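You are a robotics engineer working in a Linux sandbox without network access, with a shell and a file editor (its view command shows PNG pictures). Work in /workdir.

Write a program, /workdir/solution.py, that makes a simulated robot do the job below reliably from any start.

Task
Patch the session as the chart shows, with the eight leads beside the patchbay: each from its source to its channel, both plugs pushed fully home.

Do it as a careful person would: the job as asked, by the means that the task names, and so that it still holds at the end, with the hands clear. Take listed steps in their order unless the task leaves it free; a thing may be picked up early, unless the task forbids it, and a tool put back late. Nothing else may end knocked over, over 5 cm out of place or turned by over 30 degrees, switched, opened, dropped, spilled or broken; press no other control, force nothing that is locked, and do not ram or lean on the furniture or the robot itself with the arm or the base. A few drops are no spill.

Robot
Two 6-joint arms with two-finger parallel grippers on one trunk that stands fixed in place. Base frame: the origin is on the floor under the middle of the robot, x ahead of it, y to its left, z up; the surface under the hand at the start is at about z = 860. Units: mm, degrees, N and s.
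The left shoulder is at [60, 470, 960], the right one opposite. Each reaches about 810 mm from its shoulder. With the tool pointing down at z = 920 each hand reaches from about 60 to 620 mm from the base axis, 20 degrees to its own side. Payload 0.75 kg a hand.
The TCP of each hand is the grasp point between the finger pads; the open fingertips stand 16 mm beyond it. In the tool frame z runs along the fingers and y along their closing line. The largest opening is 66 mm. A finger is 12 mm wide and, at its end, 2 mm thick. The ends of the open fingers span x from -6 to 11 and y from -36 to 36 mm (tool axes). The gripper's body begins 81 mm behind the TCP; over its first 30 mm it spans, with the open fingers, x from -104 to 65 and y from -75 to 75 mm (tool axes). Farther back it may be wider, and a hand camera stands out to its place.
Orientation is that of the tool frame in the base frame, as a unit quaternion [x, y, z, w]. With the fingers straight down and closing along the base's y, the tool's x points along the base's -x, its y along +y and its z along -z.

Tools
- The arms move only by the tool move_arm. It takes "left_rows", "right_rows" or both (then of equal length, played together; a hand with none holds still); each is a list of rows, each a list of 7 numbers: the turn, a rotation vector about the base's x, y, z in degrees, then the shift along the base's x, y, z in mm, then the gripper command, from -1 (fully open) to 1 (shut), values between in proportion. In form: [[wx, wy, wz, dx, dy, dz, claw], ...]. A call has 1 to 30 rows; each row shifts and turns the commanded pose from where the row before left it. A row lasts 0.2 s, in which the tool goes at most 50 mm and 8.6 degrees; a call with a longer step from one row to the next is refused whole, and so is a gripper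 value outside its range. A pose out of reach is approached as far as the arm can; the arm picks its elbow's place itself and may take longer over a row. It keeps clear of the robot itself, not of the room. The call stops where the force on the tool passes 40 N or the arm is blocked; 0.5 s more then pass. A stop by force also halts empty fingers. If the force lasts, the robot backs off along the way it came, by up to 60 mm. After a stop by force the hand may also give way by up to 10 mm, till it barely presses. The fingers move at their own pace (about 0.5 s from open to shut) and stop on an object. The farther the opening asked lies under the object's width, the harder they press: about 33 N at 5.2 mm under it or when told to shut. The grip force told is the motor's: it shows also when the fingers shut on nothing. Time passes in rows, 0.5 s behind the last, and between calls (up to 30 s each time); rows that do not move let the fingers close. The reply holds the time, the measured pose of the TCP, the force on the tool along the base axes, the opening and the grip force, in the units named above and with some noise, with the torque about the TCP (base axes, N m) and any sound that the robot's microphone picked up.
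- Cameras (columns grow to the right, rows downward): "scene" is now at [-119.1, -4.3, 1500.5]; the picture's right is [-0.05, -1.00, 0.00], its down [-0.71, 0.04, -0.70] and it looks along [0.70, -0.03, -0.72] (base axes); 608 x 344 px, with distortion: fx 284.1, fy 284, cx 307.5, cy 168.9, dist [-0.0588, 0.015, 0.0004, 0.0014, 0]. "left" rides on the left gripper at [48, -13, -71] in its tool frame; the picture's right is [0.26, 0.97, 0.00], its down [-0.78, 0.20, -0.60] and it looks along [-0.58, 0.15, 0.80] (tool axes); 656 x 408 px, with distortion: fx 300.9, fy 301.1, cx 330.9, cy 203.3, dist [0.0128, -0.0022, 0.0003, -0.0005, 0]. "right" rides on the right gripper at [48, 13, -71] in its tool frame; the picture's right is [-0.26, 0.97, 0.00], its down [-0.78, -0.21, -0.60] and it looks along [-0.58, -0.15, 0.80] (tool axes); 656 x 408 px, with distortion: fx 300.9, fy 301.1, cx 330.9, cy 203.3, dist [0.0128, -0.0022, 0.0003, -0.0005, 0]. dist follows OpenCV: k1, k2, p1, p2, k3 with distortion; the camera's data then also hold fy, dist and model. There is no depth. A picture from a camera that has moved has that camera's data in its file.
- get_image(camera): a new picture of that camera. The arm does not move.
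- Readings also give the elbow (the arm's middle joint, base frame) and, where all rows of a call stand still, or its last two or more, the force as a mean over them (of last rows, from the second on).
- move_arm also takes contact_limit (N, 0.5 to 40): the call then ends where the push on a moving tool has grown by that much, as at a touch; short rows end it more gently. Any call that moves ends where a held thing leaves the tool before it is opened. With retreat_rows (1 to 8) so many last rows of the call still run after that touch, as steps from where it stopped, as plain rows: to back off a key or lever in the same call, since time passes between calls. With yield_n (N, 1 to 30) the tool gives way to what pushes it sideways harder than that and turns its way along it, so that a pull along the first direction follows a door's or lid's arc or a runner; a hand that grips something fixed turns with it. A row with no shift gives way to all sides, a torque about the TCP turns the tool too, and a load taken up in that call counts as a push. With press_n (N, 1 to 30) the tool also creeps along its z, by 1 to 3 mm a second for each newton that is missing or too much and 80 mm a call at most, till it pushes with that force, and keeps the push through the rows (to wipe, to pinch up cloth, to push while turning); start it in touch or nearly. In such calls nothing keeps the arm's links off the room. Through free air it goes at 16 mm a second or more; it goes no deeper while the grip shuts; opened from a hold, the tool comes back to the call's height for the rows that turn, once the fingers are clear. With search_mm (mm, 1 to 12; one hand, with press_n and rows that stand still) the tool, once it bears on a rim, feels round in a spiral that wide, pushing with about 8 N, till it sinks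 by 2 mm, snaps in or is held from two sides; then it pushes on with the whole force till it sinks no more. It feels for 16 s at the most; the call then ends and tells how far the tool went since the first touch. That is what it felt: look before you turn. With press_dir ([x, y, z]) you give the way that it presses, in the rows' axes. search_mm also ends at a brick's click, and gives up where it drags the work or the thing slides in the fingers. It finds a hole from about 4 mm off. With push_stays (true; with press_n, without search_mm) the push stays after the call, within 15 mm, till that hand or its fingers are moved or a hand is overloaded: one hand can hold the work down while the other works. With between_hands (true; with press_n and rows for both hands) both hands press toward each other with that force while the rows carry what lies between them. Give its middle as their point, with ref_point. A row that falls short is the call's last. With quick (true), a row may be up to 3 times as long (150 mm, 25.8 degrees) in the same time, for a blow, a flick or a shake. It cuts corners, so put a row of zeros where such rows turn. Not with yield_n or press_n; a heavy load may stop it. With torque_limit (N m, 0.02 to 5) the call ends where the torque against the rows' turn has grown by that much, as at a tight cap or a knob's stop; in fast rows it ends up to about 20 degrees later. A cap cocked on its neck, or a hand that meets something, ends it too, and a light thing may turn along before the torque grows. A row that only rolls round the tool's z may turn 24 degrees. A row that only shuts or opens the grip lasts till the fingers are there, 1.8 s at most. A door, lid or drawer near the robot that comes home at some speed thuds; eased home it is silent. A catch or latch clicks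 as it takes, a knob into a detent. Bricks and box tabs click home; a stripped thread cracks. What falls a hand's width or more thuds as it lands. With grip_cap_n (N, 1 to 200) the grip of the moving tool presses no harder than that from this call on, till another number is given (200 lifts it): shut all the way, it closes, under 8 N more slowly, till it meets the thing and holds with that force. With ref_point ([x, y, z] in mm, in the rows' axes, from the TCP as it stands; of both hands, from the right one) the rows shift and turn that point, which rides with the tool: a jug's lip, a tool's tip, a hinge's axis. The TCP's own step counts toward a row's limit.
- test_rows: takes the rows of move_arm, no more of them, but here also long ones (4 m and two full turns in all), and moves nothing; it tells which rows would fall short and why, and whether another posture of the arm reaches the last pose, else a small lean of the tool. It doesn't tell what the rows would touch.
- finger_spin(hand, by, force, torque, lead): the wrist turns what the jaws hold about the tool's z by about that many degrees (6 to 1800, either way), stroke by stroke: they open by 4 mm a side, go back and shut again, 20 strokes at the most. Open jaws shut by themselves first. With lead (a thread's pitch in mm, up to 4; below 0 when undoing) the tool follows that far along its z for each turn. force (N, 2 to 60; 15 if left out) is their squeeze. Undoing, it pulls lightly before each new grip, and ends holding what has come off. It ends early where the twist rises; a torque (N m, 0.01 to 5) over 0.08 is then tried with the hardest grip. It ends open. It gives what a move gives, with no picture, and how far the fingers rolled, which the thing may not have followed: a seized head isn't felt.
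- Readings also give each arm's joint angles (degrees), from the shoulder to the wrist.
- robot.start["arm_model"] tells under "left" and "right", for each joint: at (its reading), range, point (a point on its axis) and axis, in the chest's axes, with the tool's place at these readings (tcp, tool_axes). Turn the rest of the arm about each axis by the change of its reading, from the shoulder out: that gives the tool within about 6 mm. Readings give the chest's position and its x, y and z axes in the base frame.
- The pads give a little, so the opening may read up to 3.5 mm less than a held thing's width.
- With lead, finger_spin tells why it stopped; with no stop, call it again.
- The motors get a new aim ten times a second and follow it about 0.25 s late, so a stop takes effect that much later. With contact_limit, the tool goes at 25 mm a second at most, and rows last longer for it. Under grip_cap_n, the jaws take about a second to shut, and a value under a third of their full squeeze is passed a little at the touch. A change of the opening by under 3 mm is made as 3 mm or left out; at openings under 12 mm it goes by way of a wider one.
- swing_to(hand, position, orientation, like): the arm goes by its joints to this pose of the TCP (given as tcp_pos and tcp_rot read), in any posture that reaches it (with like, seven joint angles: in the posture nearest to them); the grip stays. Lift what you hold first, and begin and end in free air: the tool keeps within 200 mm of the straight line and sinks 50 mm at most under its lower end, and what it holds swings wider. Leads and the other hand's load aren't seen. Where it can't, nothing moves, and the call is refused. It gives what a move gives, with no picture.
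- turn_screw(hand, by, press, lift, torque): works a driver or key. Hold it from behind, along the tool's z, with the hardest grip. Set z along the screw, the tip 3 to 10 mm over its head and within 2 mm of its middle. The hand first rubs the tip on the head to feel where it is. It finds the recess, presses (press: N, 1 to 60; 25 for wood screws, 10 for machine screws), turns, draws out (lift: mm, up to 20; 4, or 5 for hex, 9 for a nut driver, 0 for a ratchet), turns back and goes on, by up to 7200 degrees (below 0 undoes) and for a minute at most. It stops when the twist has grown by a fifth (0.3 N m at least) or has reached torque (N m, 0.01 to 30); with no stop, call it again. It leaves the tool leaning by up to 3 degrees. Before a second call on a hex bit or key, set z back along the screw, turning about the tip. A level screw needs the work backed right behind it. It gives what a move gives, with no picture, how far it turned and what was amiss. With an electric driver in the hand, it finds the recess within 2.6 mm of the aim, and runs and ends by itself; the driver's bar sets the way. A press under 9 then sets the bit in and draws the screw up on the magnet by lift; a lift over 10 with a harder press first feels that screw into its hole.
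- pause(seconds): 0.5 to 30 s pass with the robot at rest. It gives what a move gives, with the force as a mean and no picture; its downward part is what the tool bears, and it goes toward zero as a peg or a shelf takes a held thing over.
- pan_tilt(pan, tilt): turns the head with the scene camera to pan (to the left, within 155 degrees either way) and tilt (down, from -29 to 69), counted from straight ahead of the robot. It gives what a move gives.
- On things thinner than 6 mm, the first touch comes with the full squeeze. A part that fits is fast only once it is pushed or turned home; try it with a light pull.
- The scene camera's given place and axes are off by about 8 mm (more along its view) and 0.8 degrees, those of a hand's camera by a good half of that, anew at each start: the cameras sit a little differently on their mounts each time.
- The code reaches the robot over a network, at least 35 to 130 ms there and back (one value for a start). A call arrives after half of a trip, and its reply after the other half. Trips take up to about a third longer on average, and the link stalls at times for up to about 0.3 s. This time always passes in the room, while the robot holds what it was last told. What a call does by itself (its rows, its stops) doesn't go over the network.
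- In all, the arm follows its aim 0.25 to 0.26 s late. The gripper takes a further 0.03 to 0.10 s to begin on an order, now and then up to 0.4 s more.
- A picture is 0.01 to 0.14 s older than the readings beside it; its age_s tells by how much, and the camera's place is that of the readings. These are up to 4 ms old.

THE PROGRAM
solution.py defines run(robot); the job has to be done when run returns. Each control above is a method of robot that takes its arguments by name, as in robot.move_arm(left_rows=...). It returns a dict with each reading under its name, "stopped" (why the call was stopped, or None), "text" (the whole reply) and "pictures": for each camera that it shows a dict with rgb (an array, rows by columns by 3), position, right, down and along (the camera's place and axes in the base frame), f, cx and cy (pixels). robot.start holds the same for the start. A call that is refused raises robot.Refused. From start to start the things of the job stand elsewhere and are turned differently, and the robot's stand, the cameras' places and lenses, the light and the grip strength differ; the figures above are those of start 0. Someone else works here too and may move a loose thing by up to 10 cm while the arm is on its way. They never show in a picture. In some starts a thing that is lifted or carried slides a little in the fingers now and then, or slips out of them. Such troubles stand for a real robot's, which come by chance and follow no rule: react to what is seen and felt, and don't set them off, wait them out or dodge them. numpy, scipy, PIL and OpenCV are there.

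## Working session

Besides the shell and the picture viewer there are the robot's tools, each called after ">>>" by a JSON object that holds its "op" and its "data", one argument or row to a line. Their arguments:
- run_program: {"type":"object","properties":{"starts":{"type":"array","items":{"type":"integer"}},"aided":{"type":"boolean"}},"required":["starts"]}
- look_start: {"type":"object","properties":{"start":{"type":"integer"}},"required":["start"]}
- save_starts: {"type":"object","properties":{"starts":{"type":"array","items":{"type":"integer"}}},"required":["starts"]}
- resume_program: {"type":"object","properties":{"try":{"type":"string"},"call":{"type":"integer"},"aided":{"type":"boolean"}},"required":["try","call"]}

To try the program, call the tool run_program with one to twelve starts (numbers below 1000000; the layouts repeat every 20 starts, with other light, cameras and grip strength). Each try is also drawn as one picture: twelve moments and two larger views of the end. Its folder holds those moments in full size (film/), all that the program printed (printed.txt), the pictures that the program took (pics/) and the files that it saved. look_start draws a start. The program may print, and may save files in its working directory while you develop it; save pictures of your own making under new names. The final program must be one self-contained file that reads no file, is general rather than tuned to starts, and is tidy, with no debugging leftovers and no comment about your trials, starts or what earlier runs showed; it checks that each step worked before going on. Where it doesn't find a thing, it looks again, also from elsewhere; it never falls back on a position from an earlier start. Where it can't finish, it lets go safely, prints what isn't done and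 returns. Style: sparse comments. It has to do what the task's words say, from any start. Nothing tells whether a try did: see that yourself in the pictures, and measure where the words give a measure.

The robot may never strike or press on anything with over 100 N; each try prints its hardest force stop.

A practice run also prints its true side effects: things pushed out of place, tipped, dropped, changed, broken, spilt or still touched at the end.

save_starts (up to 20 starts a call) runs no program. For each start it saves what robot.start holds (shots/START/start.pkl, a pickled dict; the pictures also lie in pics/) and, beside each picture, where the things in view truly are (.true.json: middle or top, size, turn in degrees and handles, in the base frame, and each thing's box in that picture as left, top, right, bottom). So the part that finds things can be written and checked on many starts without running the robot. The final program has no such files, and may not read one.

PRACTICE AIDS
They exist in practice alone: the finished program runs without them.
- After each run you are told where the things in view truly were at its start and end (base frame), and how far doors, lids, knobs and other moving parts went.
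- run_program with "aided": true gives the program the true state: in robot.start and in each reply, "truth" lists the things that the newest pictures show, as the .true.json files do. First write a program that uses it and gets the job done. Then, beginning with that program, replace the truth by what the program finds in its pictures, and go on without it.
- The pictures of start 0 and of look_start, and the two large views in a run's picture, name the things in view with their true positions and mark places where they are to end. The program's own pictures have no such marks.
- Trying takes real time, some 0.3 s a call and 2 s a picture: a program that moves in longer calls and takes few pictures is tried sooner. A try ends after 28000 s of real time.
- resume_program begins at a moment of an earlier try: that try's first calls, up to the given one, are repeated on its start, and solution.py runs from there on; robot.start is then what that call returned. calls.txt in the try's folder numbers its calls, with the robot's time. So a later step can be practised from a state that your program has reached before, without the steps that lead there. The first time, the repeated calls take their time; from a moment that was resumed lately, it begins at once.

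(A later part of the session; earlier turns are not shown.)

```bash
cd /workdir && ls && wc -l src/*.py && cat src/p0_head.py src/p1_bay.py src/p2_kin.py
```

```text
bays.pkl
col.pkl
crop.py
d_tail.py
dev.py
e.py
geo.py
kin.py
lg.sh
mg.py
mk.py
mock.py
mont.py
pics
reg.pkl
runs
sh.py
shots
solution.py
src
src_old
start0
t1.py
t10.py
t11.py
t12.py
t13.py
t14.py
t15.py
t16.py
t17.py
t18.py
t19.py
t2.py
t20.py
t21.py
t22.py
t3.py
t4.py
t5.py
t6.py
t7.py
t8.py
t9.py
tr.py
v
xlib.py
   91 src/p0_head.py
  118 src/p1_bay.py
   58 src/p2_kin.py
  225 src/p3_see.py
  188 src/p4_hand.py
  110 src/p5_job.py
  413 src/p6_job.py
 1203 total
"""Patches eight leads into a desk patchbay as its chart shows."""
from collections import namedtuple
from copy import copy
from functools import lru_cache
from itertools import product

import cv2
import numpy as np
from scipy.optimize import least_squares
from scipy.spatial.transform import Rotation

UP = np.array([0.0, 0.0, 1.0])


def unit(v):
    return np.asarray(v, float) / np.linalg.norm(v, axis=-1, keepdims=True)


def turn(vector):
    return Rotation.from_rotvec(vector).as_matrix()


def turn_of(matrix):
    return Rotation.from_matrix(matrix).as_rotvec()


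def about_z(degrees):
    return turn(UP * np.radians(degrees))


def heading(v):
    return float(np.degrees(np.arctan2(v[1], v[0])))


def wrap(degrees):
    return (degrees + 180.0) % 360.0 - 180.0


class View:
    """A picture, freed of distortion, with the place and axes of its camera in some frame."""

    def __init__(self, picture, white=(0.0, 0.0)):
        self.picture = picture  #DEV
        self.lens = np.array([[picture["f"], 0, picture["cx"]], [0, picture.get("fy", picture["f"]), picture["cy"]], [0, 0, 1]])
        self.size = picture["rgb"].shape[1::-1]
        maps = cv2.initUndistortRectifyMap(self.lens, np.array(picture.get("dist", np.zeros(5)), float), None,
                                           self.lens, self.size, cv2.CV_32FC1)
        self.rgb = cv2.remap(picture["rgb"], *maps, cv2.INTER_CUBIC, borderMode=cv2.BORDER_REPLICATE)
        self.logs = np.log(cv2.GaussianBlur(self.rgb.astype(np.float32), (0, 0), 0.6) + 8)
        self.chroma = self.logs[..., [0, 2]] - self.logs[..., [1]] - np.float32(white)
        self.place = np.array(picture["position"], float)
        self.axes = Rotation.from_matrix(np.array([picture["right"], picture["down"], picture["along"]], float).T).as_matrix()

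    def at(self, place, axes):
        view = copy(self)
        view.place, view.axes = place, axes
        return view

    def within(self, origin, axes):
        return self.at(axes.T @ (self.place - origin), axes.T @ self.axes)

    def project(self, points):
        rays = (np.asarray(points, float) - self.place) @ (self.axes @ self.lens.T)
        return rays[..., :2] / np.maximum(rays[..., 2:], 1.0)

    def ray(self, pixel):
        return unit(self.axes @ np.linalg.solve(self.lens, [*pixel, 1.0]))

    def shows(self, pixels, margin=1):
        return np.all((pixels >= margin) & (pixels <= np.array(self.size) - 1 - margin), -1)

    def sample(self, image, points):
        """Values of the image at a 2-D array of points; zero where they are out of view."""
        return cv2.remap(image, self.project(points).astype(np.float32), None, cv2.INTER_LINEAR)


def grid(origin, first, second, half_first, half_second, step):
    a = np.arange(-round(half_first / step), round(half_first / step) + 1) * step
    b = np.arange(-round(half_second / step), round(half_second / step) + 1) * step
    return np.asarray(origin, float) + a[:, None, None] * np.asarray(first) + b[None, :, None] * np.asarray(second)


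def peak(score):
    """Row and column of the highest value, to a fraction of a cell."""
    i, j = np.unravel_index(np.argmax(score), score.shape)
    place = [float(i), float(j)]
    for axis, (line, k) in enumerate(((score[:, j], i), (score[i], j))):
        if 0 < k < len(line) - 1:
            place[axis] += 0.5 * (line[k - 1] - line[k + 1]) / min(line[k - 1] - 2 * line[k] + line[k + 1], -1e-6)
    return np.array(place), float(score[i, j])


# The patchbay, in its own frame: origin amid the jacks on the panel, x to the back, y to the left.
PITCH, ROW, BAY_HALF, BAY_HEIGHT = 38.0, 30.0, np.array([70.0, 175.0]), 50.0
LABEL_ROWS, LABEL_HALF, NUT_TOP = ((45.85, 63.15), (-64.55, -44.75)), 18.0, 0.3
EX, EY = np.array([1.0, 0.0, 0.0]), np.array([0.0, 1.0, 0.0])


def jack(row, number):
    return np.array([ROW if row == "source" else -ROW, (4.5 - number) * PITCH, NUT_TOP])


def panel_drawing(points, soft):
    """Brightness of the panel at these points, with edges blurred over `soft` mm."""
    x, y = points[..., 0], points[..., 1]

    def inside(depth):
        return np.clip(0.5 + depth / soft, 0, 1)

    across = (y + 4 * PITCH) % PITCH - PITCH / 2
    in_row = inside(4 * PITCH - np.abs(y))
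    label = sum(inside(x - low) * inside(high - x) for low, high in LABEL_ROWS) * inside(LABEL_HALF - np.abs(across))
    along = np.abs(x) - ROW
    hexagon = np.maximum(np.abs(across), 0.5 * np.abs(across) + 0.866 * np.abs(along))
    nut = inside(7.0 - hexagon) * inside(np.hypot(along, across) - 3.8)
    return ((label + 0.6 * nut) * in_row).astype(np.float32)


def panel_marks():
    """Points of the panel that can be matched, each with the half size of its patch."""
    marks = [(jack(row, n), 9.5, 9.5) for row in ("source", "channel") for n in range(1, 9)]
    for low, high in LABEL_ROWS:
        for k in range(-4, 5):
            marks += [(np.array([x, k * PITCH, 0.0]), 4.0, 5.0) for x in (low, high)]
    return marks


def find_bay(view, height):
    """Origin and heading of the patchbay in a distant view, with the quality of the match."""
    step, best = 3.0, (None, 0.0, -1.0)
    drawing = panel_drawing(grid([0, 0, 0], EX, EY, 69, 165, step), 6.0)
    middle = np.array([380.0, 0.0, height])
    for yaw in range(-20, 21, 2):
        axes = about_z(yaw)
        image = view.sample(view.rgb.min(2).astype(np.float32), grid(middle, axes[:, 0], axes[:, 1], 300, 540, step))
        score = cv2.matchTemplate(image, drawing, cv2.TM_CCOEFF_NORMED)
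        place, quality = peak(score)
        if quality > best[2]:
            offset = (place - (np.array(score.shape) - 1) / 2) * step
            best = (middle + axes[:, :2] @ offset, float(yaw), quality)
    return best


def match_marks(view, grey, reach, step):
    """Correlation map of each mark that the view shows, over shifts of up to `reach` mm."""
    maps = []
    for point, half_x, half_y in panel_marks():
        sight = point - view.place
        distance = np.linalg.norm(sight)
        corners = point + np.array([[a * half_x, b * half_y, 0] for a in (-1, 1) for b in (-1, 1)])
        if not view.shows(view.project(corners)).all() or -sight[2] < 0.25 * distance:
            continue
        soft = max(2 * step, 2.0 * distance / view.lens[0, 0])
        patch = panel_drawing(grid(point, EX, EY, half_x, half_y, step), soft)
        cells = (np.array(patch.shape) - 1) // 2 + round(reach / step)
        image = view.sample(grey, grid(point, EX, EY, cells[0] * step, cells[1] * step, step))
        contrast = cv2.matchTemplate(image, patch - patch.mean(), cv2.TM_CCORR) / (patch.var() * patch.size)
        maps.append((point, cv2.matchTemplate(image, patch, cv2.TM_CCOEFF_NORMED) * np.clip(contrast / 25, 0, 1)))
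    return maps


def nudged(view, nudge):
    return view.at(view.place + nudge[:3], turn(nudge[3:]) @ view.axes)


def register(view, doubt, nudge, reach):
    """Fits the nudge that puts the panel's marks on a view. Returns it, its covariance, marks found and missed."""
    grey, weight = view.rgb.astype(np.float32).mean(2), np.linalg.cholesky(np.linalg.inv(doubt)).T
    maps = match_marks(nudged(view, nudge), grey, reach, 1.0)
    if len(maps) < 3:
        return None
    votes = sum(cv2.dilate(np.clip(score, 0, 1) ** 3, np.ones((3, 3))) for _, score in maps)
    nudge = nudge - np.r_[peak(cv2.GaussianBlur(votes, (0, 0), 1.5))[0] - round(reach), 0, 0, 0, 0]
    for span, step in ((min(reach, 7.0), 0.5), (3.0, 0.5), (1.5, 0.25)):
        moved, points, pixels = nudged(view, nudge), [], []
        maps = match_marks(moved, grey, span, step)
        for point, score in maps:
            place, quality = peak(score)
            offset = place * step - span
            if quality > 0.68 and np.abs(offset).max() < span - step:
                points.append(point)
                pixels.append(moved.project(point + np.r_[offset, 0]))
        if len(points) < 3:
            return None

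        def errors(x):
            miss = (nudged(view, x).project(points) - pixels) / 0.8
            size = np.linalg.norm(miss, axis=1, keepdims=True) + 1e-9
            return np.r_[(miss * np.sqrt(4 * np.log1p(size ** 2 / 4)) / size).ravel(), weight @ x]

        fit = least_squares(errors, nudge, x_scale=np.sqrt(np.diag(doubt)), max_nfev=30)
        nudge = fit.x
    found = int((np.linalg.norm(nudged(view, nudge).project(points) - pixels, axis=1) < 2.0).sum())
    if found < 3 or np.sum((weight @ nudge) ** 2) > 16 + 2 * found:
        return None
    return nudge, np.linalg.inv(fit.jac.T @ fit.jac), found, len(maps) - found


def register_anew(view, doubt):
    """Like register, where the view may be off by more than one jack."""
    def best(fits):
        return max(filter(None, fits), key=lambda fit: fit[2] - 0.5 * fit[3], default=None)

    fit = None
    for nudge in [np.zeros(6), *np.random.default_rng(0).multivariate_normal(np.zeros(6), 1.5 * doubt, 80)]:
        fit = best([fit, register(view, doubt, nudge, 16.0)])
        if fit and fit[2] >= 25:
            return best(register(view, doubt, fit[0] + np.r_[EY * PITCH * k, 0, 0, 0], 7.0) for k in (0, -1, 1))
    return None


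JOINTS = [0, 1, 3, 4, 5, 6]


class Chain:
    """Kinematics of one arm, in the base frame."""

    def __init__(self, model, chest, chest_axes):
        frame = np.array(chest_axes, float).T
        self.zero = np.radians(np.array(model["at"])[JOINTS])
        self.limits = np.radians(np.array(model["range"])[JOINTS])
        self.points = np.array(model["point"])[JOINTS] @ frame.T + chest
        self.axes = [unit(frame @ axis) for axis in np.array(model["axis"])[JOINTS]]
        self.tcp = frame @ model["tcp"] + chest
        self.tool = Rotation.from_matrix(frame @ np.array(model["tool_axes"]).T).as_matrix()
        shoulder, elbow, _, wrist = self.points[1:5]
        self.wrist = self.tool.T @ (wrist - self.tcp)
        self.span = np.linalg.norm(elbow - shoulder) + np.linalg.norm(wrist - elbow) - 8

    def forward(self, joints):
        """Place and axes of the tool, and the Jacobian."""
        spin, shift, points, axes = np.eye(3), np.zeros(3), [], []
        for point, axis, angle in zip(self.points, self.axes, joints - self.zero):
            points.append(spin @ point + shift)
            axes.append(spin @ axis)
            step = cv2.Rodrigues(axis * angle)[0]
            shift = shift + spin @ (point - step @ point)
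            spin = spin @ step
        place = spin @ self.tcp + shift
        return place, spin @ self.tool, np.vstack([np.cross(axes, place - np.array(points)).T, np.array(axes).T])

    def solve(self, place, axes, joints):
        """Joint angles for a pose, found from the given ones on, and how far they fall short in mm."""
        scale = np.array([1, 1, 1, 200, 200, 200])
        for _ in range(40):
            now, now_axes, jacobian = self.forward(joints)
            miss = np.r_[place - now, turn_of(axes @ now_axes.T)] * scale
            if np.linalg.norm(miss) < 0.01:
                break
            jacobian = jacobian * scale[:, None]
            step = np.linalg.solve(jacobian.T @ jacobian + 25 * np.eye(6), jacobian.T @ miss)
            joints = joints + step * min(1, 0.4 / np.abs(step).max())
        return joints, float(np.linalg.norm(miss))

    def reach(self, place, axes, seed=None):
        """Joint angles for a pose, well within their ranges and with the wrist bent down, or None."""
        arm = place + axes @ self.wrist - self.points[1]
        if np.linalg.norm(arm) > self.span:
            return None
        if seed is None:
            waist = self.axes[0][2] * np.radians(heading(arm))
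            seed = np.array([waist, 0.2, 1.3, 0.0, 1.3, 0.0])
            seed[5] = turn_of(axes @ self.forward(seed)[1].T) @ self.forward(seed)[2][3:, 5]
        joints, miss = self.solve(place, axes, seed)
        joints = np.radians(wrap(np.degrees(joints)))
        inside = np.all(np.abs(joints - self.limits.mean(1)) < np.diff(self.limits).ravel() / 2 - 0.07)
        return joints if miss < 0.5 and inside and abs(joints[3]) < 2.3 else None
```

```bash
cd /workdir && cat src/p3_see.py
```

```text
def mount_shift(views, gap):
    """How far the camera truly sits from its given place, from views of the open fingers in the tool's frame."""
    view, pixels = views[0], []
    image = np.log(np.max([v.rgb.max(2) for v in views], 0).astype(np.float32) + 20)
    corners = np.array([[11.0, -gap / 2, 16.0], [11.0, gap / 2, 16.0]])
    cells = np.stack(np.meshgrid(np.arange(-18, 19), np.arange(-18, 19)), -1)
    for corner, side in zip(corners, (-1, 1)):
        at, *rays = view.project(corner + np.array([[0, 0, 0], [-11, 0, 0], [19, side * 16, -61]]))
        wedge = np.ones(cells.shape[:2], np.float32)
        for edge, other in (rays, rays[::-1]):
            normal = unit([at[1] - edge[1], edge[0] - at[0]])
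            wedge *= np.clip(0.5 + cells @ normal * np.sign(normal @ (other - at)) / 2, 0, 1)
        u, v = np.round(at).astype(int)
        place, match = peak(cv2.matchTemplate(image[v - 78:v + 79, u - 78:u + 79], -wedge, cv2.TM_CCOEFF_NORMED))
        if match < 0.75:
            return None
        pixels.append(np.array([u, v]) + place[::-1] - 60)
    fit = least_squares(lambda shift: (view.project(corners - shift) - pixels).ravel(), np.zeros(3))
    return fit.x if np.linalg.norm(fit.fun) < 6 and np.linalg.norm(fit.x) < 25 else None


def white_of(view):
    """The colour cast of a camera, from the brightest of the nearly grey pixels."""
    grey = np.abs(view.chroma).max(2) < 0.35
    light = view.logs.mean(2)
    return np.median(view.chroma[grey & (light >= np.percentile(light[grey], 90))], 0)


# Log ratios red/green and blue/green of each lead's colour, less those of white.
TINTS = {"red": (1.0, -0.12), "orange": (0.59, -0.88), "yellow": (0.16, -1.15), "green": (-0.62, -0.47),
         "blue": (-0.35, 0.58), "purple": (0.41, 0.7), "pink": (0.52, 0.16), "white": (0.0, 0.0)}
# A plug, measured from the middle of its coloured body toward its tip.
TIP, COLLAR, BODY, BOOT = 50.0, 20.3, 14.0, -24.0
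SHAFT_RADIUS, RADIUS, BOOT_RADII = 3.0, 7.0, (4.3, 2.8)
Plug = namedtuple("Plug", "middle axis quality", defaults=[1.0])


def tip_of(plug):
    return plug.middle + plug.axis * TIP


def likeness(view, colour):
    """How much each pixel looks like this lead, from 0 to 1."""
    tint = np.float32(TINTS[colour])
    if colour == "white":
        return np.exp(-(view.chroma ** 2).sum(2) / 0.06) * np.clip((view.logs.mean(2) - 4.0) / 0.7, 0, 1)
    strength = np.clip(view.chroma @ tint / (tint @ tint), 0.85, 1.2 if colour == "pink" else 1.8)
    miss = ((view.chroma - strength[..., None] * tint) ** 2).sum(2)
    return np.exp(-miss / (0.075 * strength ** 2)) * np.clip((view.logs.max(2) - 3.0) / 0.5, 0, 1)


def edge_field(view, blur):
    """Per pixel, a vector of twice the angle of the gradient; its length is 1 on the crest of a clear edge."""
    image = cv2.GaussianBlur(np.dstack([view.logs.mean(2), view.chroma]), (0, 0), blur)
    dx, dy = (cv2.Scharr(image, -1, *order, scale=(blur + 0.8) / 13) for order in ((1, 0), (0, 1)))
    field = np.dstack([(dx * dx - dy * dy).sum(2), (2 * dx * dy).sum(2)])
    crest = cv2.dilate(np.linalg.norm(field, axis=2), np.ones((2 * round(blur) + 3,) * 2))
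    return field / (crest + 0.15 ** 2)[..., None]


def plug_outline(from_behind, held):
    """Spots on a plug's edges (along it, across the sight, toward the eye), the way they run, and their weights."""
    def sides(weight, count, first, last):
        return [((along, k * radius, 0), (last[0] - first[0], k * (last[1] - first[1]), 0), weight / count / 2)
                for along, radius in np.linspace(first, last, count) for k in (-1, 1)]

    def arc(weight, along, radius, angles, near=1):
        return [((along, k * radius * np.sin(a), near * radius * np.cos(a)), (0, k * np.cos(a), -near * np.sin(a)),
                 weight / len(angles) / 2) for a in angles for k in (-1, 1)]

    near = 1 if from_behind else -1
    edges = sides(2.0, 7, (COLLAR + 7, SHAFT_RADIUS), (TIP - 3, SHAFT_RADIUS))
    edges += sides(0.6, 2, (BODY + 2, RADIUS), (COLLAR - 1.5, RADIUS))
    edges += sides(0.8 if held else 2.5, 6, (3 - BODY, RADIUS), (BODY - 2, RADIUS))
    edges += sides(0.8, 3, (BOOT + 1, BOOT_RADII[1] + 0.15), (BOOT + 6, BOOT_RADII[1] + 0.9))
    edges += arc(0.8, TIP + 0.2, 0.8, (0.3,), near) + arc(0.8, COLLAR, RADIUS, (0.65, 0.95), near)
    edges += arc(1.5, BODY, RADIUS, (0.15, 0.5, 0.85)) + arc(0.8, -BODY, RADIUS, (0.75, 1.05), -near)
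    edges += arc(1.0, -BODY, BOOT_RADII[0] if from_behind else RADIUS, (0.1, 0.35))
    edges += arc(0.5, BOOT, BOOT_RADII[1], (0.3,))
    spots, ways, weights = (np.float32(part) for part in zip(*edges))
    return np.vstack([spots, spots + 0.5 * unit(ways)]).astype(np.float32), weights / weights.sum()


class PlugMatcher:
    """Scores poses of a plug of one colour against a view. A pose is the middle followed by the axis."""

    def __init__(self, view, colour, held=False):
        self.view, self.colour, self.held = view, colour, held
        self.like, self.light = likeness(view, colour), view.logs.max(2)
        self.fields = {blur: edge_field(view, blur) for blur in (2.0, 0.7)}
        self.outlines = np.array([plug_outline(behind, held)[0] for behind in (False, True)])
        self.weights = plug_outline(True, held)[1]

    def pixels(self, poses, spots):
        sight, axis = poses[:, :3] - self.view.place, unit(poses[:, 3:])
        side, camera = unit(np.cross(axis, sight)), self.view.axes @ self.view.lens.T
        frames = np.stack([axis, side, np.cross(axis, side)], 1) @ camera
        rays = np.float32(spots) @ np.float32(frames) + np.float32(sight @ camera)[:, None]
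        return rays[..., :2] / np.maximum(rays[..., 2:], 1)

    def mean(self, image, poses, alongs, acrosses, radius):
        spots = [(s, a, np.sqrt(max(radius ** 2 - a * a, 0))) for s in alongs for a in acrosses]
        return cv2.remap(image, self.pixels(poses, spots), None, cv2.INTER_LINEAR).mean(1)

    def areas(self, poses):
        """How well the coloured body and the black boot fit, up to 1."""
        length = np.linspace(-11, 11, 5)
        body = self.mean(self.like, poses, length, (-4.5, 0, 4.5), RADIUS)
        around = self.mean(self.like, poses, length, (-9.5, 9.5), 0) + 0.4 * self.mean(self.like, poses, (-20,), (0,), 3.3)
        if self.colour != "white":
            around += 0.4 * self.mean(self.like, poses, (17.5, 30), (-2, 2), 5)
        darker = (self.mean(self.light, poses, (-8, 8, 17), (-3, 3), RADIUS)
                  - self.mean(self.light, poses, (-19, -22), (0,), 3.3))
        return body * (0.6 + 0.4 * np.clip(darker / 0.7, -1, 1)) - 0.5 * around

    def edges(self, poses, blur=0.7):
        """How well the edges fit, up to 1."""
        behind = np.sum((poses[:, :3] - self.view.place) * poses[:, 3:], 1) > 0
        spots, ahead = np.split(self.pixels(poses, self.outlines[behind.astype(int)]), 2, 1)
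        u, v = np.moveaxis(ahead - spots, 2, 0)
        field = cv2.remap(self.fields[blur], np.ascontiguousarray(spots), None, cv2.INTER_LINEAR)
        return (field[..., 0] * (v * v - u * u) - field[..., 1] * 2 * u * v) / (u * u + v * v + 1e-6) @ self.weights

    def fit(self, poses, cost):
        """The best plug found by differential evolution from these poses on; `cost` rates a pose's unlikeliness."""
        random = np.random.default_rng(0)
        scores = self.areas(poses) - cost(poses)
        poses = poses[np.argsort(-scores)[:200]]
        for blur, rounds in ((2.0, 14), (0.7, 22)):
            def rate(poses):
                return self.edges(poses, blur) + 0.5 * self.areas(poses) - cost(poses)

            scores = rate(poses)
            for _ in range(rounds):
                best = poses[np.argsort(-scores)[random.integers(0, 25, len(poses))]]
                first, second = poses[random.integers(0, len(poses), (2, len(poses)))]
                step = random.uniform(0.1, 0.7, (len(poses), 1))
                trials = poses + random.uniform(0, 1.2, step.shape) * (best - poses) + step * (first - second)
                trials += random.normal(0, blur, poses.shape) * [0.08, 0.08, 0.08, 0.003, 0.003, 0.003]
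                trials[:, 3:] = unit(trials[:, 3:])
                rated = rate(trials)
                poses, scores = np.where((rated > scores)[:, None], trials, poses), np.maximum(rated, scores)
        best = poses[[np.argmax(scores)]]
        shaft = 0 if self.colour == "white" else self.mean(self.like, best, (28, 34, 40, 46), (-1, 1), SHAFT_RADIUS)
        quality = self.edges(best) * np.clip(self.areas(best) / 0.4, 0, 1) * np.clip(1.2 - shaft, 0, 1)
        return Plug(best[0, :3], best[0, 3:], float(quality[0]))


def floor_at(points):
    return np.where(np.all(np.abs(np.asarray(points)[..., :2]) <= BAY_HALF, -1), 0.0, -BAY_HEIGHT)


def height_over_floor(poses):
    """How far the lowest point of each plug is above the desk or the panel."""
    level = np.sqrt(np.clip(1 - poses[:, 5] ** 2, 0, 1))
    points = [(poses[:, :3] + along * poses[:, 3:], radius) for along, radius in
              ((TIP - 1, SHAFT_RADIUS), (COLLAR, RADIUS), (-BODY, RADIUS))]
    return np.min([point[:, 2] - radius * level - floor_at(point) for point, radius in points], 0)


def settled(plug, ray):
    """The plug slid along the line of sight onto the desk or the panel, if it is that close to lying there."""
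    axis = unit(plug.axis * [1, 1, 0]) if abs(plug.axis[2]) < 0.08 else plug.axis
    height = height_over_floor(np.r_[plug.middle, axis][None])[0]
    if not -10 < height < 3 or ray[2] > -0.4:
        return plug
    return Plug(plug.middle - ray * height / ray[2], axis, plug.quality)


def loose_plugs(view, colour, around, within):
    """The plugs of a colour that a view shows within some distance of a point, best first."""
    def cost(poses):
        height = height_over_floor(poses)
        return 0.02 * np.clip(-2 - height, 0, 50) + 0.006 * np.clip(np.abs(height), 0, 12) + 0.3 * np.clip(poses[:, 5] - 0.05, 0, 0.4)

    matcher, random, plugs = PlugMatcher(view, colour), np.random.default_rng(0), []
    solid = cv2.GaussianBlur(cv2.erode(matcher.like, np.ones((7, 7))), (0, 0), 4)
    spots = np.argwhere((solid == cv2.dilate(solid, np.ones((15, 15)))) & (solid > 0.1))
    for row, column in sorted(spots, key=lambda spot: -solid[tuple(spot)])[:30]:
        ray = view.ray((column, row))
        points = view.place + np.arange(55, 500, 2.0)[:, None] * ray
        above = np.logical_and.accumulate(points[:, 2] > floor_at(points) + 1)
        points = points[above & (points[:, 2] < 90) & (np.linalg.norm((points - around)[:, :2], axis=1) < within)]
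        if not len(points) or any(np.linalg.norm(np.cross(plug.middle - view.place, ray)) < 13 for plug in plugs):
            continue
        middles = points[-1 - (len(points) * random.random(3000) ** 3).astype(int)] + random.normal(0, 3, (3000, 3))
        axes = unit(random.normal(0, 1, (3000, 3)) * [1, 1, 0.5])
        poses = np.c_[middles, axes]
        if np.max(matcher.areas(poses) - cost(poses)) > 0.3:
            plug = matcher.fit(poses, cost)
            if plug.quality > 0.3 and all(np.linalg.norm(plug.middle - other.middle) > 10 for other in plugs):
                plugs.append(settled(plug, ray))
    return sorted(plugs, key=lambda plug: -plug.quality)


def standing_plug(view, colour, socket):
    """The plug that stands in a jack, at any depth."""
    def cost(poses):
        foot = poses[:, :3] + poses[:, 3:] * poses[:, 2:3] - socket
        return (0.02 * (np.sum(foot[:, :2] ** 2, 1) / 1.0 ** 2 + np.sum(poses[:, 3:5] ** 2, 1) / 0.05 ** 2)
                + 0.1 * np.clip(COLLAR - 2 - poses[:, 2], 0, None))

    random = np.random.default_rng(0)
    axes = unit(random.normal(0, 0.04, (1500, 3)) - UP)
    middles = socket - axes * random.uniform(COLLAR - 2, TIP, (1500, 1)) + random.normal(0, 1, (1500, 3))
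    return PlugMatcher(view, colour).fit(np.c_[middles, axes], cost)


def hand_angle(plug):
    return float(np.degrees(np.arctan2(plug.axis[0], plug.axis[2])))


def held_plug(view, colour, expected, slide, swing):
    """The plug between the fingers, from a view in the tool's frame. It is expected within `slide` mm and `swing` degrees."""
    def cost(poses):
        moved = np.linalg.norm(poses[:, :3] - expected.middle, axis=1) / slide
        turned = np.degrees(np.linalg.norm(poses[:, 3:] - expected.axis, axis=1)) / swing
        return 0.02 * ((poses[:, 1] / 0.7) ** 2 + (poses[:, 4] / 0.03) ** 2) + 0.04 * np.log1p(moved ** 2 + turned ** 2)

    random = np.random.default_rng(0)
    angles = np.radians(hand_angle(expected) + random.normal(0, 2 * swing + 5, 4000))
    middles = expected.middle * [1, 0, 1] + random.normal(0, 1, (4000, 3)) * [slide + 3, 0.4, slide + 3]
    return PlugMatcher(view, colour, held=True).fit(np.c_[middles, np.sin(angles), 0 * angles, np.cos(angles)], cost)
```

```bash
cd /workdir && cat src/p4_hand.py src/p5_job.py
```

```text
SLACK = np.radians([0.29, 0.6, 0.4, 0.12, 0.1, 0.2])
COMPLIANCE = np.radians([0.4, 0.28, 0.217, 1.0, 0.53, 1.8])
FLEX = np.radians(0.35)
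OPEN = 66.0


class Trouble(Exception):
    """A step did not work and has to be taken again."""


def tool_axes(axis, closing, angle):
    """Axes of a tool that holds a plug at `angle` degrees to its fingers, the tip on the camera's side."""
    cos, sin, normal = np.cos(np.radians(angle)), np.sin(np.radians(angle)), np.cross(axis, closing)
    return np.array([axis * sin - normal * cos, closing, axis * cos + normal * sin]).T


def upright(bearing, lean=0.0):
    """Axes of a tool that points down, its camera toward `bearing`, leaning away from the camera by `lean`."""
    return tool_axes(-UP, about_z(bearing) @ -EY, lean)


class Hand:
    """One arm, moved in the patchbay's frame. A Kalman filter keeps track of what its readings are off by."""

    def __init__(self, robot, name):
        start = robot.start
        self.robot, self.name, self.side = robot, name, 1 if name == "left" else -1
        self.chain = Chain(start["arm_model"][name], np.array(start["chest position"]), start["chest axes"])
        self.slack, self.claw = np.zeros(6), -1.0
        self.held, self.heard = None, ""
        self.read(start)
        self.mount = View(start["pictures"][name]).within(*self.chain.forward(self.joints)[:2])
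        self.mount_shift, self.white, self.aim = np.zeros(3), np.array([0.09, -0.1]), self.joints
        self.expect_bay([380.0, 0.0, 910.0], 0.0)

    def expect_bay(self, origin, yaw):
        """State: the patchbay's origin and heading, then the lasting and the passing offsets of the joints."""
        self.state = np.r_[origin, np.radians([yaw, 0, 1.0, -1.3, 0, 0, 0]), np.zeros(6)]
        self.doubt = np.diag(np.r_[10, 10, 4, np.radians([1.5, 1.5, 1.0, 1.2, 2.5, 2.5, 2.5]), np.full(6, FLEX)] ** 2)

    def read(self, reply):
        place, axes = reply[self.name + "_tcp_pos"], Rotation.from_quat(reply[self.name + "_tcp_rot"]).as_matrix()
        self.joints = self.chain.solve(place, axes, np.radians(reply[self.name + "_joint angles"])[JOINTS])[0]
        self.gap, self.force = reply[self.name + "_finger_gap"], np.array(reply[self.name + "_contact_force"])

    def frame(self):
        return self.state[:3], turn(UP * self.state[3]), self.state[4:10] + self.state[10:]

    def pose(self, joints=None):
        origin, frame, offsets = self.frame()
        place, axes, _ = self.chain.forward((self.joints if joints is None else joints) + offsets)
        return frame.T @ (place - origin), frame.T @ axes

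    def joints_for(self, place, axes, seed=None):
        """Joint angles that bring the tool to a pose, or None where it is out of reach."""
        origin, frame, offsets = self.frame()
        joints = self.chain.reach(origin + frame @ place, frame @ axes, None if seed is None else seed + offsets)
        return None if joints is None else joints - offsets

    def shoulder(self):
        origin, frame, _ = self.frame()
        return frame.T @ (self.chain.points[1] - origin)

    def inward(self, place):
        """Bearing from a place to the shoulder."""
        return heading(self.shoulder() - place)

    def within_reach(self, place, axes):
        """The pose, with the tool raised away from the shoulder as far as is needed to reach it."""
        hinge = unit(np.cross(UP, self.shoulder() - place))
        for angle in np.radians(np.arange(0, 100, 4)):
            if self.joints_for(place, turn(hinge * angle) @ axes) is not None:
                return place, turn(hinge * angle) @ axes
        raise Trouble("a place is out of reach")

    def path(self, poses, pace):
        """Joint angles row by row: straight lines between the poses, turning as the joints would."""
        path = [self.joints]
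        for place, axes in poses:
            first, last = path[-1], self.joints_for(place, axes)
            if last is None:
                raise Trouble("a place is out of reach")
            begin = self.pose(first)[0]
            turns = [self.pose(first + (last - first) * share)[1] for share in np.linspace(0, 1, 7)]
            swing = 6 * max(np.degrees(np.linalg.norm(turn_of(b @ a.T))) for a, b in zip(turns, turns[1:]))
            count = int(max(np.linalg.norm(place - begin) / pace, swing / 7.5)) + 1
            for share in np.arange(1, count + 1) / count:
                blend = first + (last - first) * share
                straight = self.joints_for(begin + (place - begin) * share, self.pose(blend)[1], blend)
                path.append(blend if straight is None else straight)
        return path

    def go(self, *poses, gap=None, pace=40.0, push=0.0, touching=False, **options):
        """Moves through the poses. Each joint is aimed ahead by its friction and by its share of a downward push."""
        path, rows = self.path(poses, pace), []
        note("path", self, path)  #DEV
        self.claw = self.claw if gap is None else 1 - 2 * gap / OPEN
        place, axes, _ = self.chain.forward(self.aim if touching else self.joints + self.slack)
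        for before, joints in zip(path, path[1:]):
            self.slack = np.clip(self.slack + 15 * (joints - before), -SLACK, SLACK)
            self.aim = joints + self.slack - COMPLIANCE * self.chain.forward(joints)[2][2] * push / 1000
            next_place, next_axes, _ = self.chain.forward(self.aim)
            row = np.r_[np.degrees(turn_of(next_axes @ axes.T)), next_place - place]
            parts = int(max(np.linalg.norm(row[:3]) / 8.55, np.linalg.norm(row[3:]) / 49.5)) + 1
            rows += [row / parts] * parts
            place, axes = next_place, next_axes
        for first in range(0, len(rows), 30):
            reply = self.play(rows[first:first + 30], **options)
            if reply["stopped"]:
                raise Trouble("the arm was stopped")

    def rise(self, height):
        """Backs out along the fingers and goes up to a height, unless the tool is there already."""
        place, axes = self.pose()
        if place[2] < height - 10:
            back = place + (UP if self.held else -axes[:, 2]) * min(25, height - place[2])
            self.go(self.within_reach(back, axes), self.within_reach(np.r_[back[:2], height], axes))

    def over_cords(self, place, axes):
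        """Poses on the way to another that keep the empty hand above the cords on the panel."""
        here, here_axes = self.pose()
        over = [abs(end[1]) < BAY_HALF[1] + 15 for end in (here, place)]
        if not any(over) and here[1] * place[1] > 0 or np.linalg.norm((here - place)[:2]) < 30:
            return []
        return [self.within_reach(np.r_[end[:2], 150], turned) for end, turned, needed in
                ((here, here_axes, over[0] or not over[1]), (place, axes, over[1] or not over[0])) if needed and end[2] < 135]

    def play(self, rows, **options):
        rows = [[*map(float, row), self.claw] for row in rows]
        reply = self.robot.move_arm(**{self.name + "_rows": rows}, **options)
        self.take_in(reply)
        if reply["stopped"]:
            self.slack, self.aim = np.zeros(6), self.joints
        return reply

    def take_in(self, reply):
        before = self.joints
        self.read(reply)
        self.heard += str(reply.get("heard") or "")
        keep = np.exp(-0.03 - np.linalg.norm(self.joints - before) / 0.7)
        decay = np.r_[np.ones(10), np.full(6, keep)]
        self.state = self.state * decay
        self.doubt = self.doubt * np.outer(decay, decay) + np.diag((1 - decay ** 2) * FLEX ** 2)

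    def grip(self, gap, **options):
        self.claw = 1 - 2 * gap / OPEN
        return self.play([np.zeros(6)], **options)

    def holds(self):
        return 9.5 < self.gap < 13.5

    def tip(self):
        place, axes = self.pose()
        return place + axes @ tip_of(self.held)

    def camera(self, view):
        place, axes = self.pose()
        return view.at(place + axes @ (self.mount.place + self.mount_shift), axes @ self.mount.axes)

    def snap(self):
        reply = self.robot.get_image(camera=self.name)
        self.heard += str(reply.get("heard") or "")
        view = View(reply["pictures"][self.name], self.white)
        axes = view.axes @ self.mount.axes.T
        self.joints = self.chain.solve(view.place - axes @ self.mount.place, axes, self.joints)[0]
        return self.camera(view)

    def look(self, anew=False):
        """A new view in the patchbay's frame, corrected by the panel where it shows."""
        view = self.snap()
        _, frame, offsets = self.frame()
        jacobian = self.chain.forward(self.joints + offsets)[2]
        shifts, turns = frame.T @ jacobian[:3], frame.T @ jacobian[3:]
        by_joint = np.vstack([shifts + np.cross(turns.T, view.place - self.pose()[0]).T, turns])
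        by_state = np.c_[np.vstack([-frame.T, np.zeros((3, 3))]), -np.r_[np.cross(UP, view.place), UP], by_joint, by_joint]
        doubt = by_state @ self.doubt @ by_state.T + np.diag([0.01] * 3 + [1e-6] * 3)
        reach = float(np.clip(round(3 * np.sqrt(np.diag(doubt) @ [1, 1, 0, 2e4, 2e4, 0])), 5, 16))
        fit = register_anew(view, doubt) if anew else register(view, doubt, np.zeros(6), reach)
        self.marks = 0
        if fit:
            nudge, left, self.marks, _ = fit
            gain = self.doubt @ by_state.T @ np.linalg.inv(doubt)
            self.state = self.state + gain @ nudge
            self.doubt = self.doubt - gain @ (doubt - left) @ gain.T
        note("look", self, view, self.camera(view), reach, fit)  #DEV
        return self.camera(view)


CHART = {"red": (1, 3), "blue": (2, 1), "yellow": (3, 5), "green": (4, 2),
         "orange": (5, 7), "white": (6, 4), "purple": (7, 8), "pink": (8, 6)}
JACKS = list(product(("source", "channel"), range(1, 9)))
PAD = np.array([5.5, 0.0, 9.0])
GRIP_ANGLE, PARKED_DEPTH, HOME_DEPTH = 28.0, 17.0, TIP - COLLAR
SPAN, SURE = 200.0, 0.43


def gripped(angle, middle=np.array([4.0, 0.0, 10.0])):
    return Plug(middle, np.array([np.sin(np.radians(angle)), 0.0, np.cos(np.radians(angle))]))


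def poised(held, bearing, tip):
    """The tool's pose that holds a plug upright with its tip at a point."""
    axes = upright(bearing, hand_angle(held))
    return tip - axes @ tip_of(held), axes


def wall_spots():
    """Places on the patchbay's front and cheeks, each with the bearing from which a plug is set against it."""
    spots = [(-BAY_HALF[0], y, 0) for y in range(-133, 134, 38)]
    for side in (1, -1):
        spots += [(x, side * BAY_HALF[1], -side * bearing) for x, bearing in ((0, 90), (-30, 90), (-54, 110))]
        spots += [(-BAY_HALF[0], side * 159, side * 20)]
    return spots


def pivoting(held, point, bearing, lean, goal):
    """Poses that swing a held plug to `goal` degrees from the fingers, its tip pressed against a wall at a point."""
    ahead, poses = about_z(bearing) @ EX, []
    for share in np.linspace(0, 1, 8):
        now = lean * (1 - share ** 2)
        axes, plug = upright(bearing, now), gripped(now + (hand_angle(held) - lean) * (1 - share) + goal * share, held.middle)
        poses.append((point + ahead * (4 - 5 * share) - axes @ (tip_of(plug) - plug.axis * SHAFT_RADIUS), axes))
    return poses


def hand_points(gap):
    """Points on the fingers, the camera and the body of the gripper, in the tool's frame."""
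    finger = ((16, 0, 11, 2), (4, -5, 15, 5), (-8, -8, 18, 8), (-20, -10, 22, 11), (-32, -12, 26, 14),
              (-45, -15, 30, 16), (-63, -20, 28, 22))
    points = [(x, k * (gap / 2 + out * share), z)
              for z, back, front, out in finger for x in (back, front) for k in (-1, 1) for share in (0, 1)]
    points += [(x, y, z) for x, z in ((45, -60), (55, -59), (64, -58), (71, -67), (78, -77)) for y in range(-33, 34, 11)]
    points += product((-35, 35), (-42 - gap / 2, 42 + gap / 2), (-81,))
    points += product((-104, -70), (-25, 25), (-105, -135))
    return np.array(points + list(product((-45, 45), (-45, 45), (-200,))), float)


def outside_rod(points, first, last, radius):
    share = np.clip((points - first) @ (last - first) / np.sum((last - first) ** 2), 0, 1)
    return np.linalg.norm(points - first - share[..., None] * (last - first), axis=-1) - radius


def outside_fixtures(points):
    """Distance from the patchbay's sides, the chart behind it and the things at the back; floors may be touched."""
    x, y, z = np.moveaxis(points, -1, 0)
    bay = np.max([np.abs(x) - BAY_HALF[0], np.abs(y) - BAY_HALF[1], np.where(z > -1.5, z + 8, z)], 0)
    chart = np.max([0.3 * (z + BAY_HEIGHT) - 0.95 * (x - 85), y - 250, -200 - y, z - 250], 0)
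    return np.min([bay, chart, np.maximum(200 - x, z - 45), z + BAY_HEIGHT + 10], 0)


def goals_of(colour):
    return list(zip(("source", "channel"), CHART[colour]))


def route(colour, side, seated, reach):
    """The cheapest way for a lead that lies on one side: its cost and, plug by plug, the first jack and the goal.

    A plug that one hand can't bring to its goal is stood loosely in a free jack, from where it is taken on.
    The first plug stays near its own side, so that the second isn't dragged onto the panel."""
    standing, goals = [key for key in seated if seated[key] == colour], goals_of(colour)
    free = [key for key in JACKS if key not in seated and side in reach[key]]
    spots = {key: jack(*key) for key in JACKS}
    crowd = {key: sum(abs(key[1] - other[1]) + (key[0] != other[0]) <= 1 for other in seated) for key in JACKS}

    def stops(index, goal):
        options = []
        for key in standing[index:index + 1] or free:
            drag = np.interp(side * spots[key][1], (-133, 57, 133), (4.3, 0.1, 0)) if index == 0 else 0
            if key == goal:
                options.append((drag, key))
            elif key not in goals and reach[key] & reach[goal]:
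                way = abs(spots[key][1] - spots[goal][1]) / 400
                options.append((drag + 1.5 + way + 0.25 * crowd[key] + 0.3 * (key[0] == "source"), key))
        return sorted(options)[:4]

    def strain(first, second):
        return 8 * (first == second) + max(np.linalg.norm(spots[first] - spots[second]) - SPAN, 0) / 4

    return min(((cost + more + strain(first, second), [(first, one), (second, other)])
                for one, other in (goals, goals[::-1]) for cost, first in stops(0, one) for more, second in stops(1, other)),
               default=(50, None))


def working_order(places, reach):
    """The order of the leads, given by their distances to the left: inner ones first, unless free jacks would run out."""
    @lru_cache(None)
    def best(left):
        seated = {key: colour for colour in places if colour not in left for key in goals_of(colour)}
        options = []
        for colour in left:
            between = sum(0 < places[other] / places[colour] < 1 for other in left)
            cost, rest = best(tuple(other for other in left if other != colour))
            options.append((cost + 4 * between + route(colour, np.sign(places[colour]), seated, reach)[0], (colour,) + rest))
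        return min(options, default=(0, ()))

    return best(tuple(places))[1]
```

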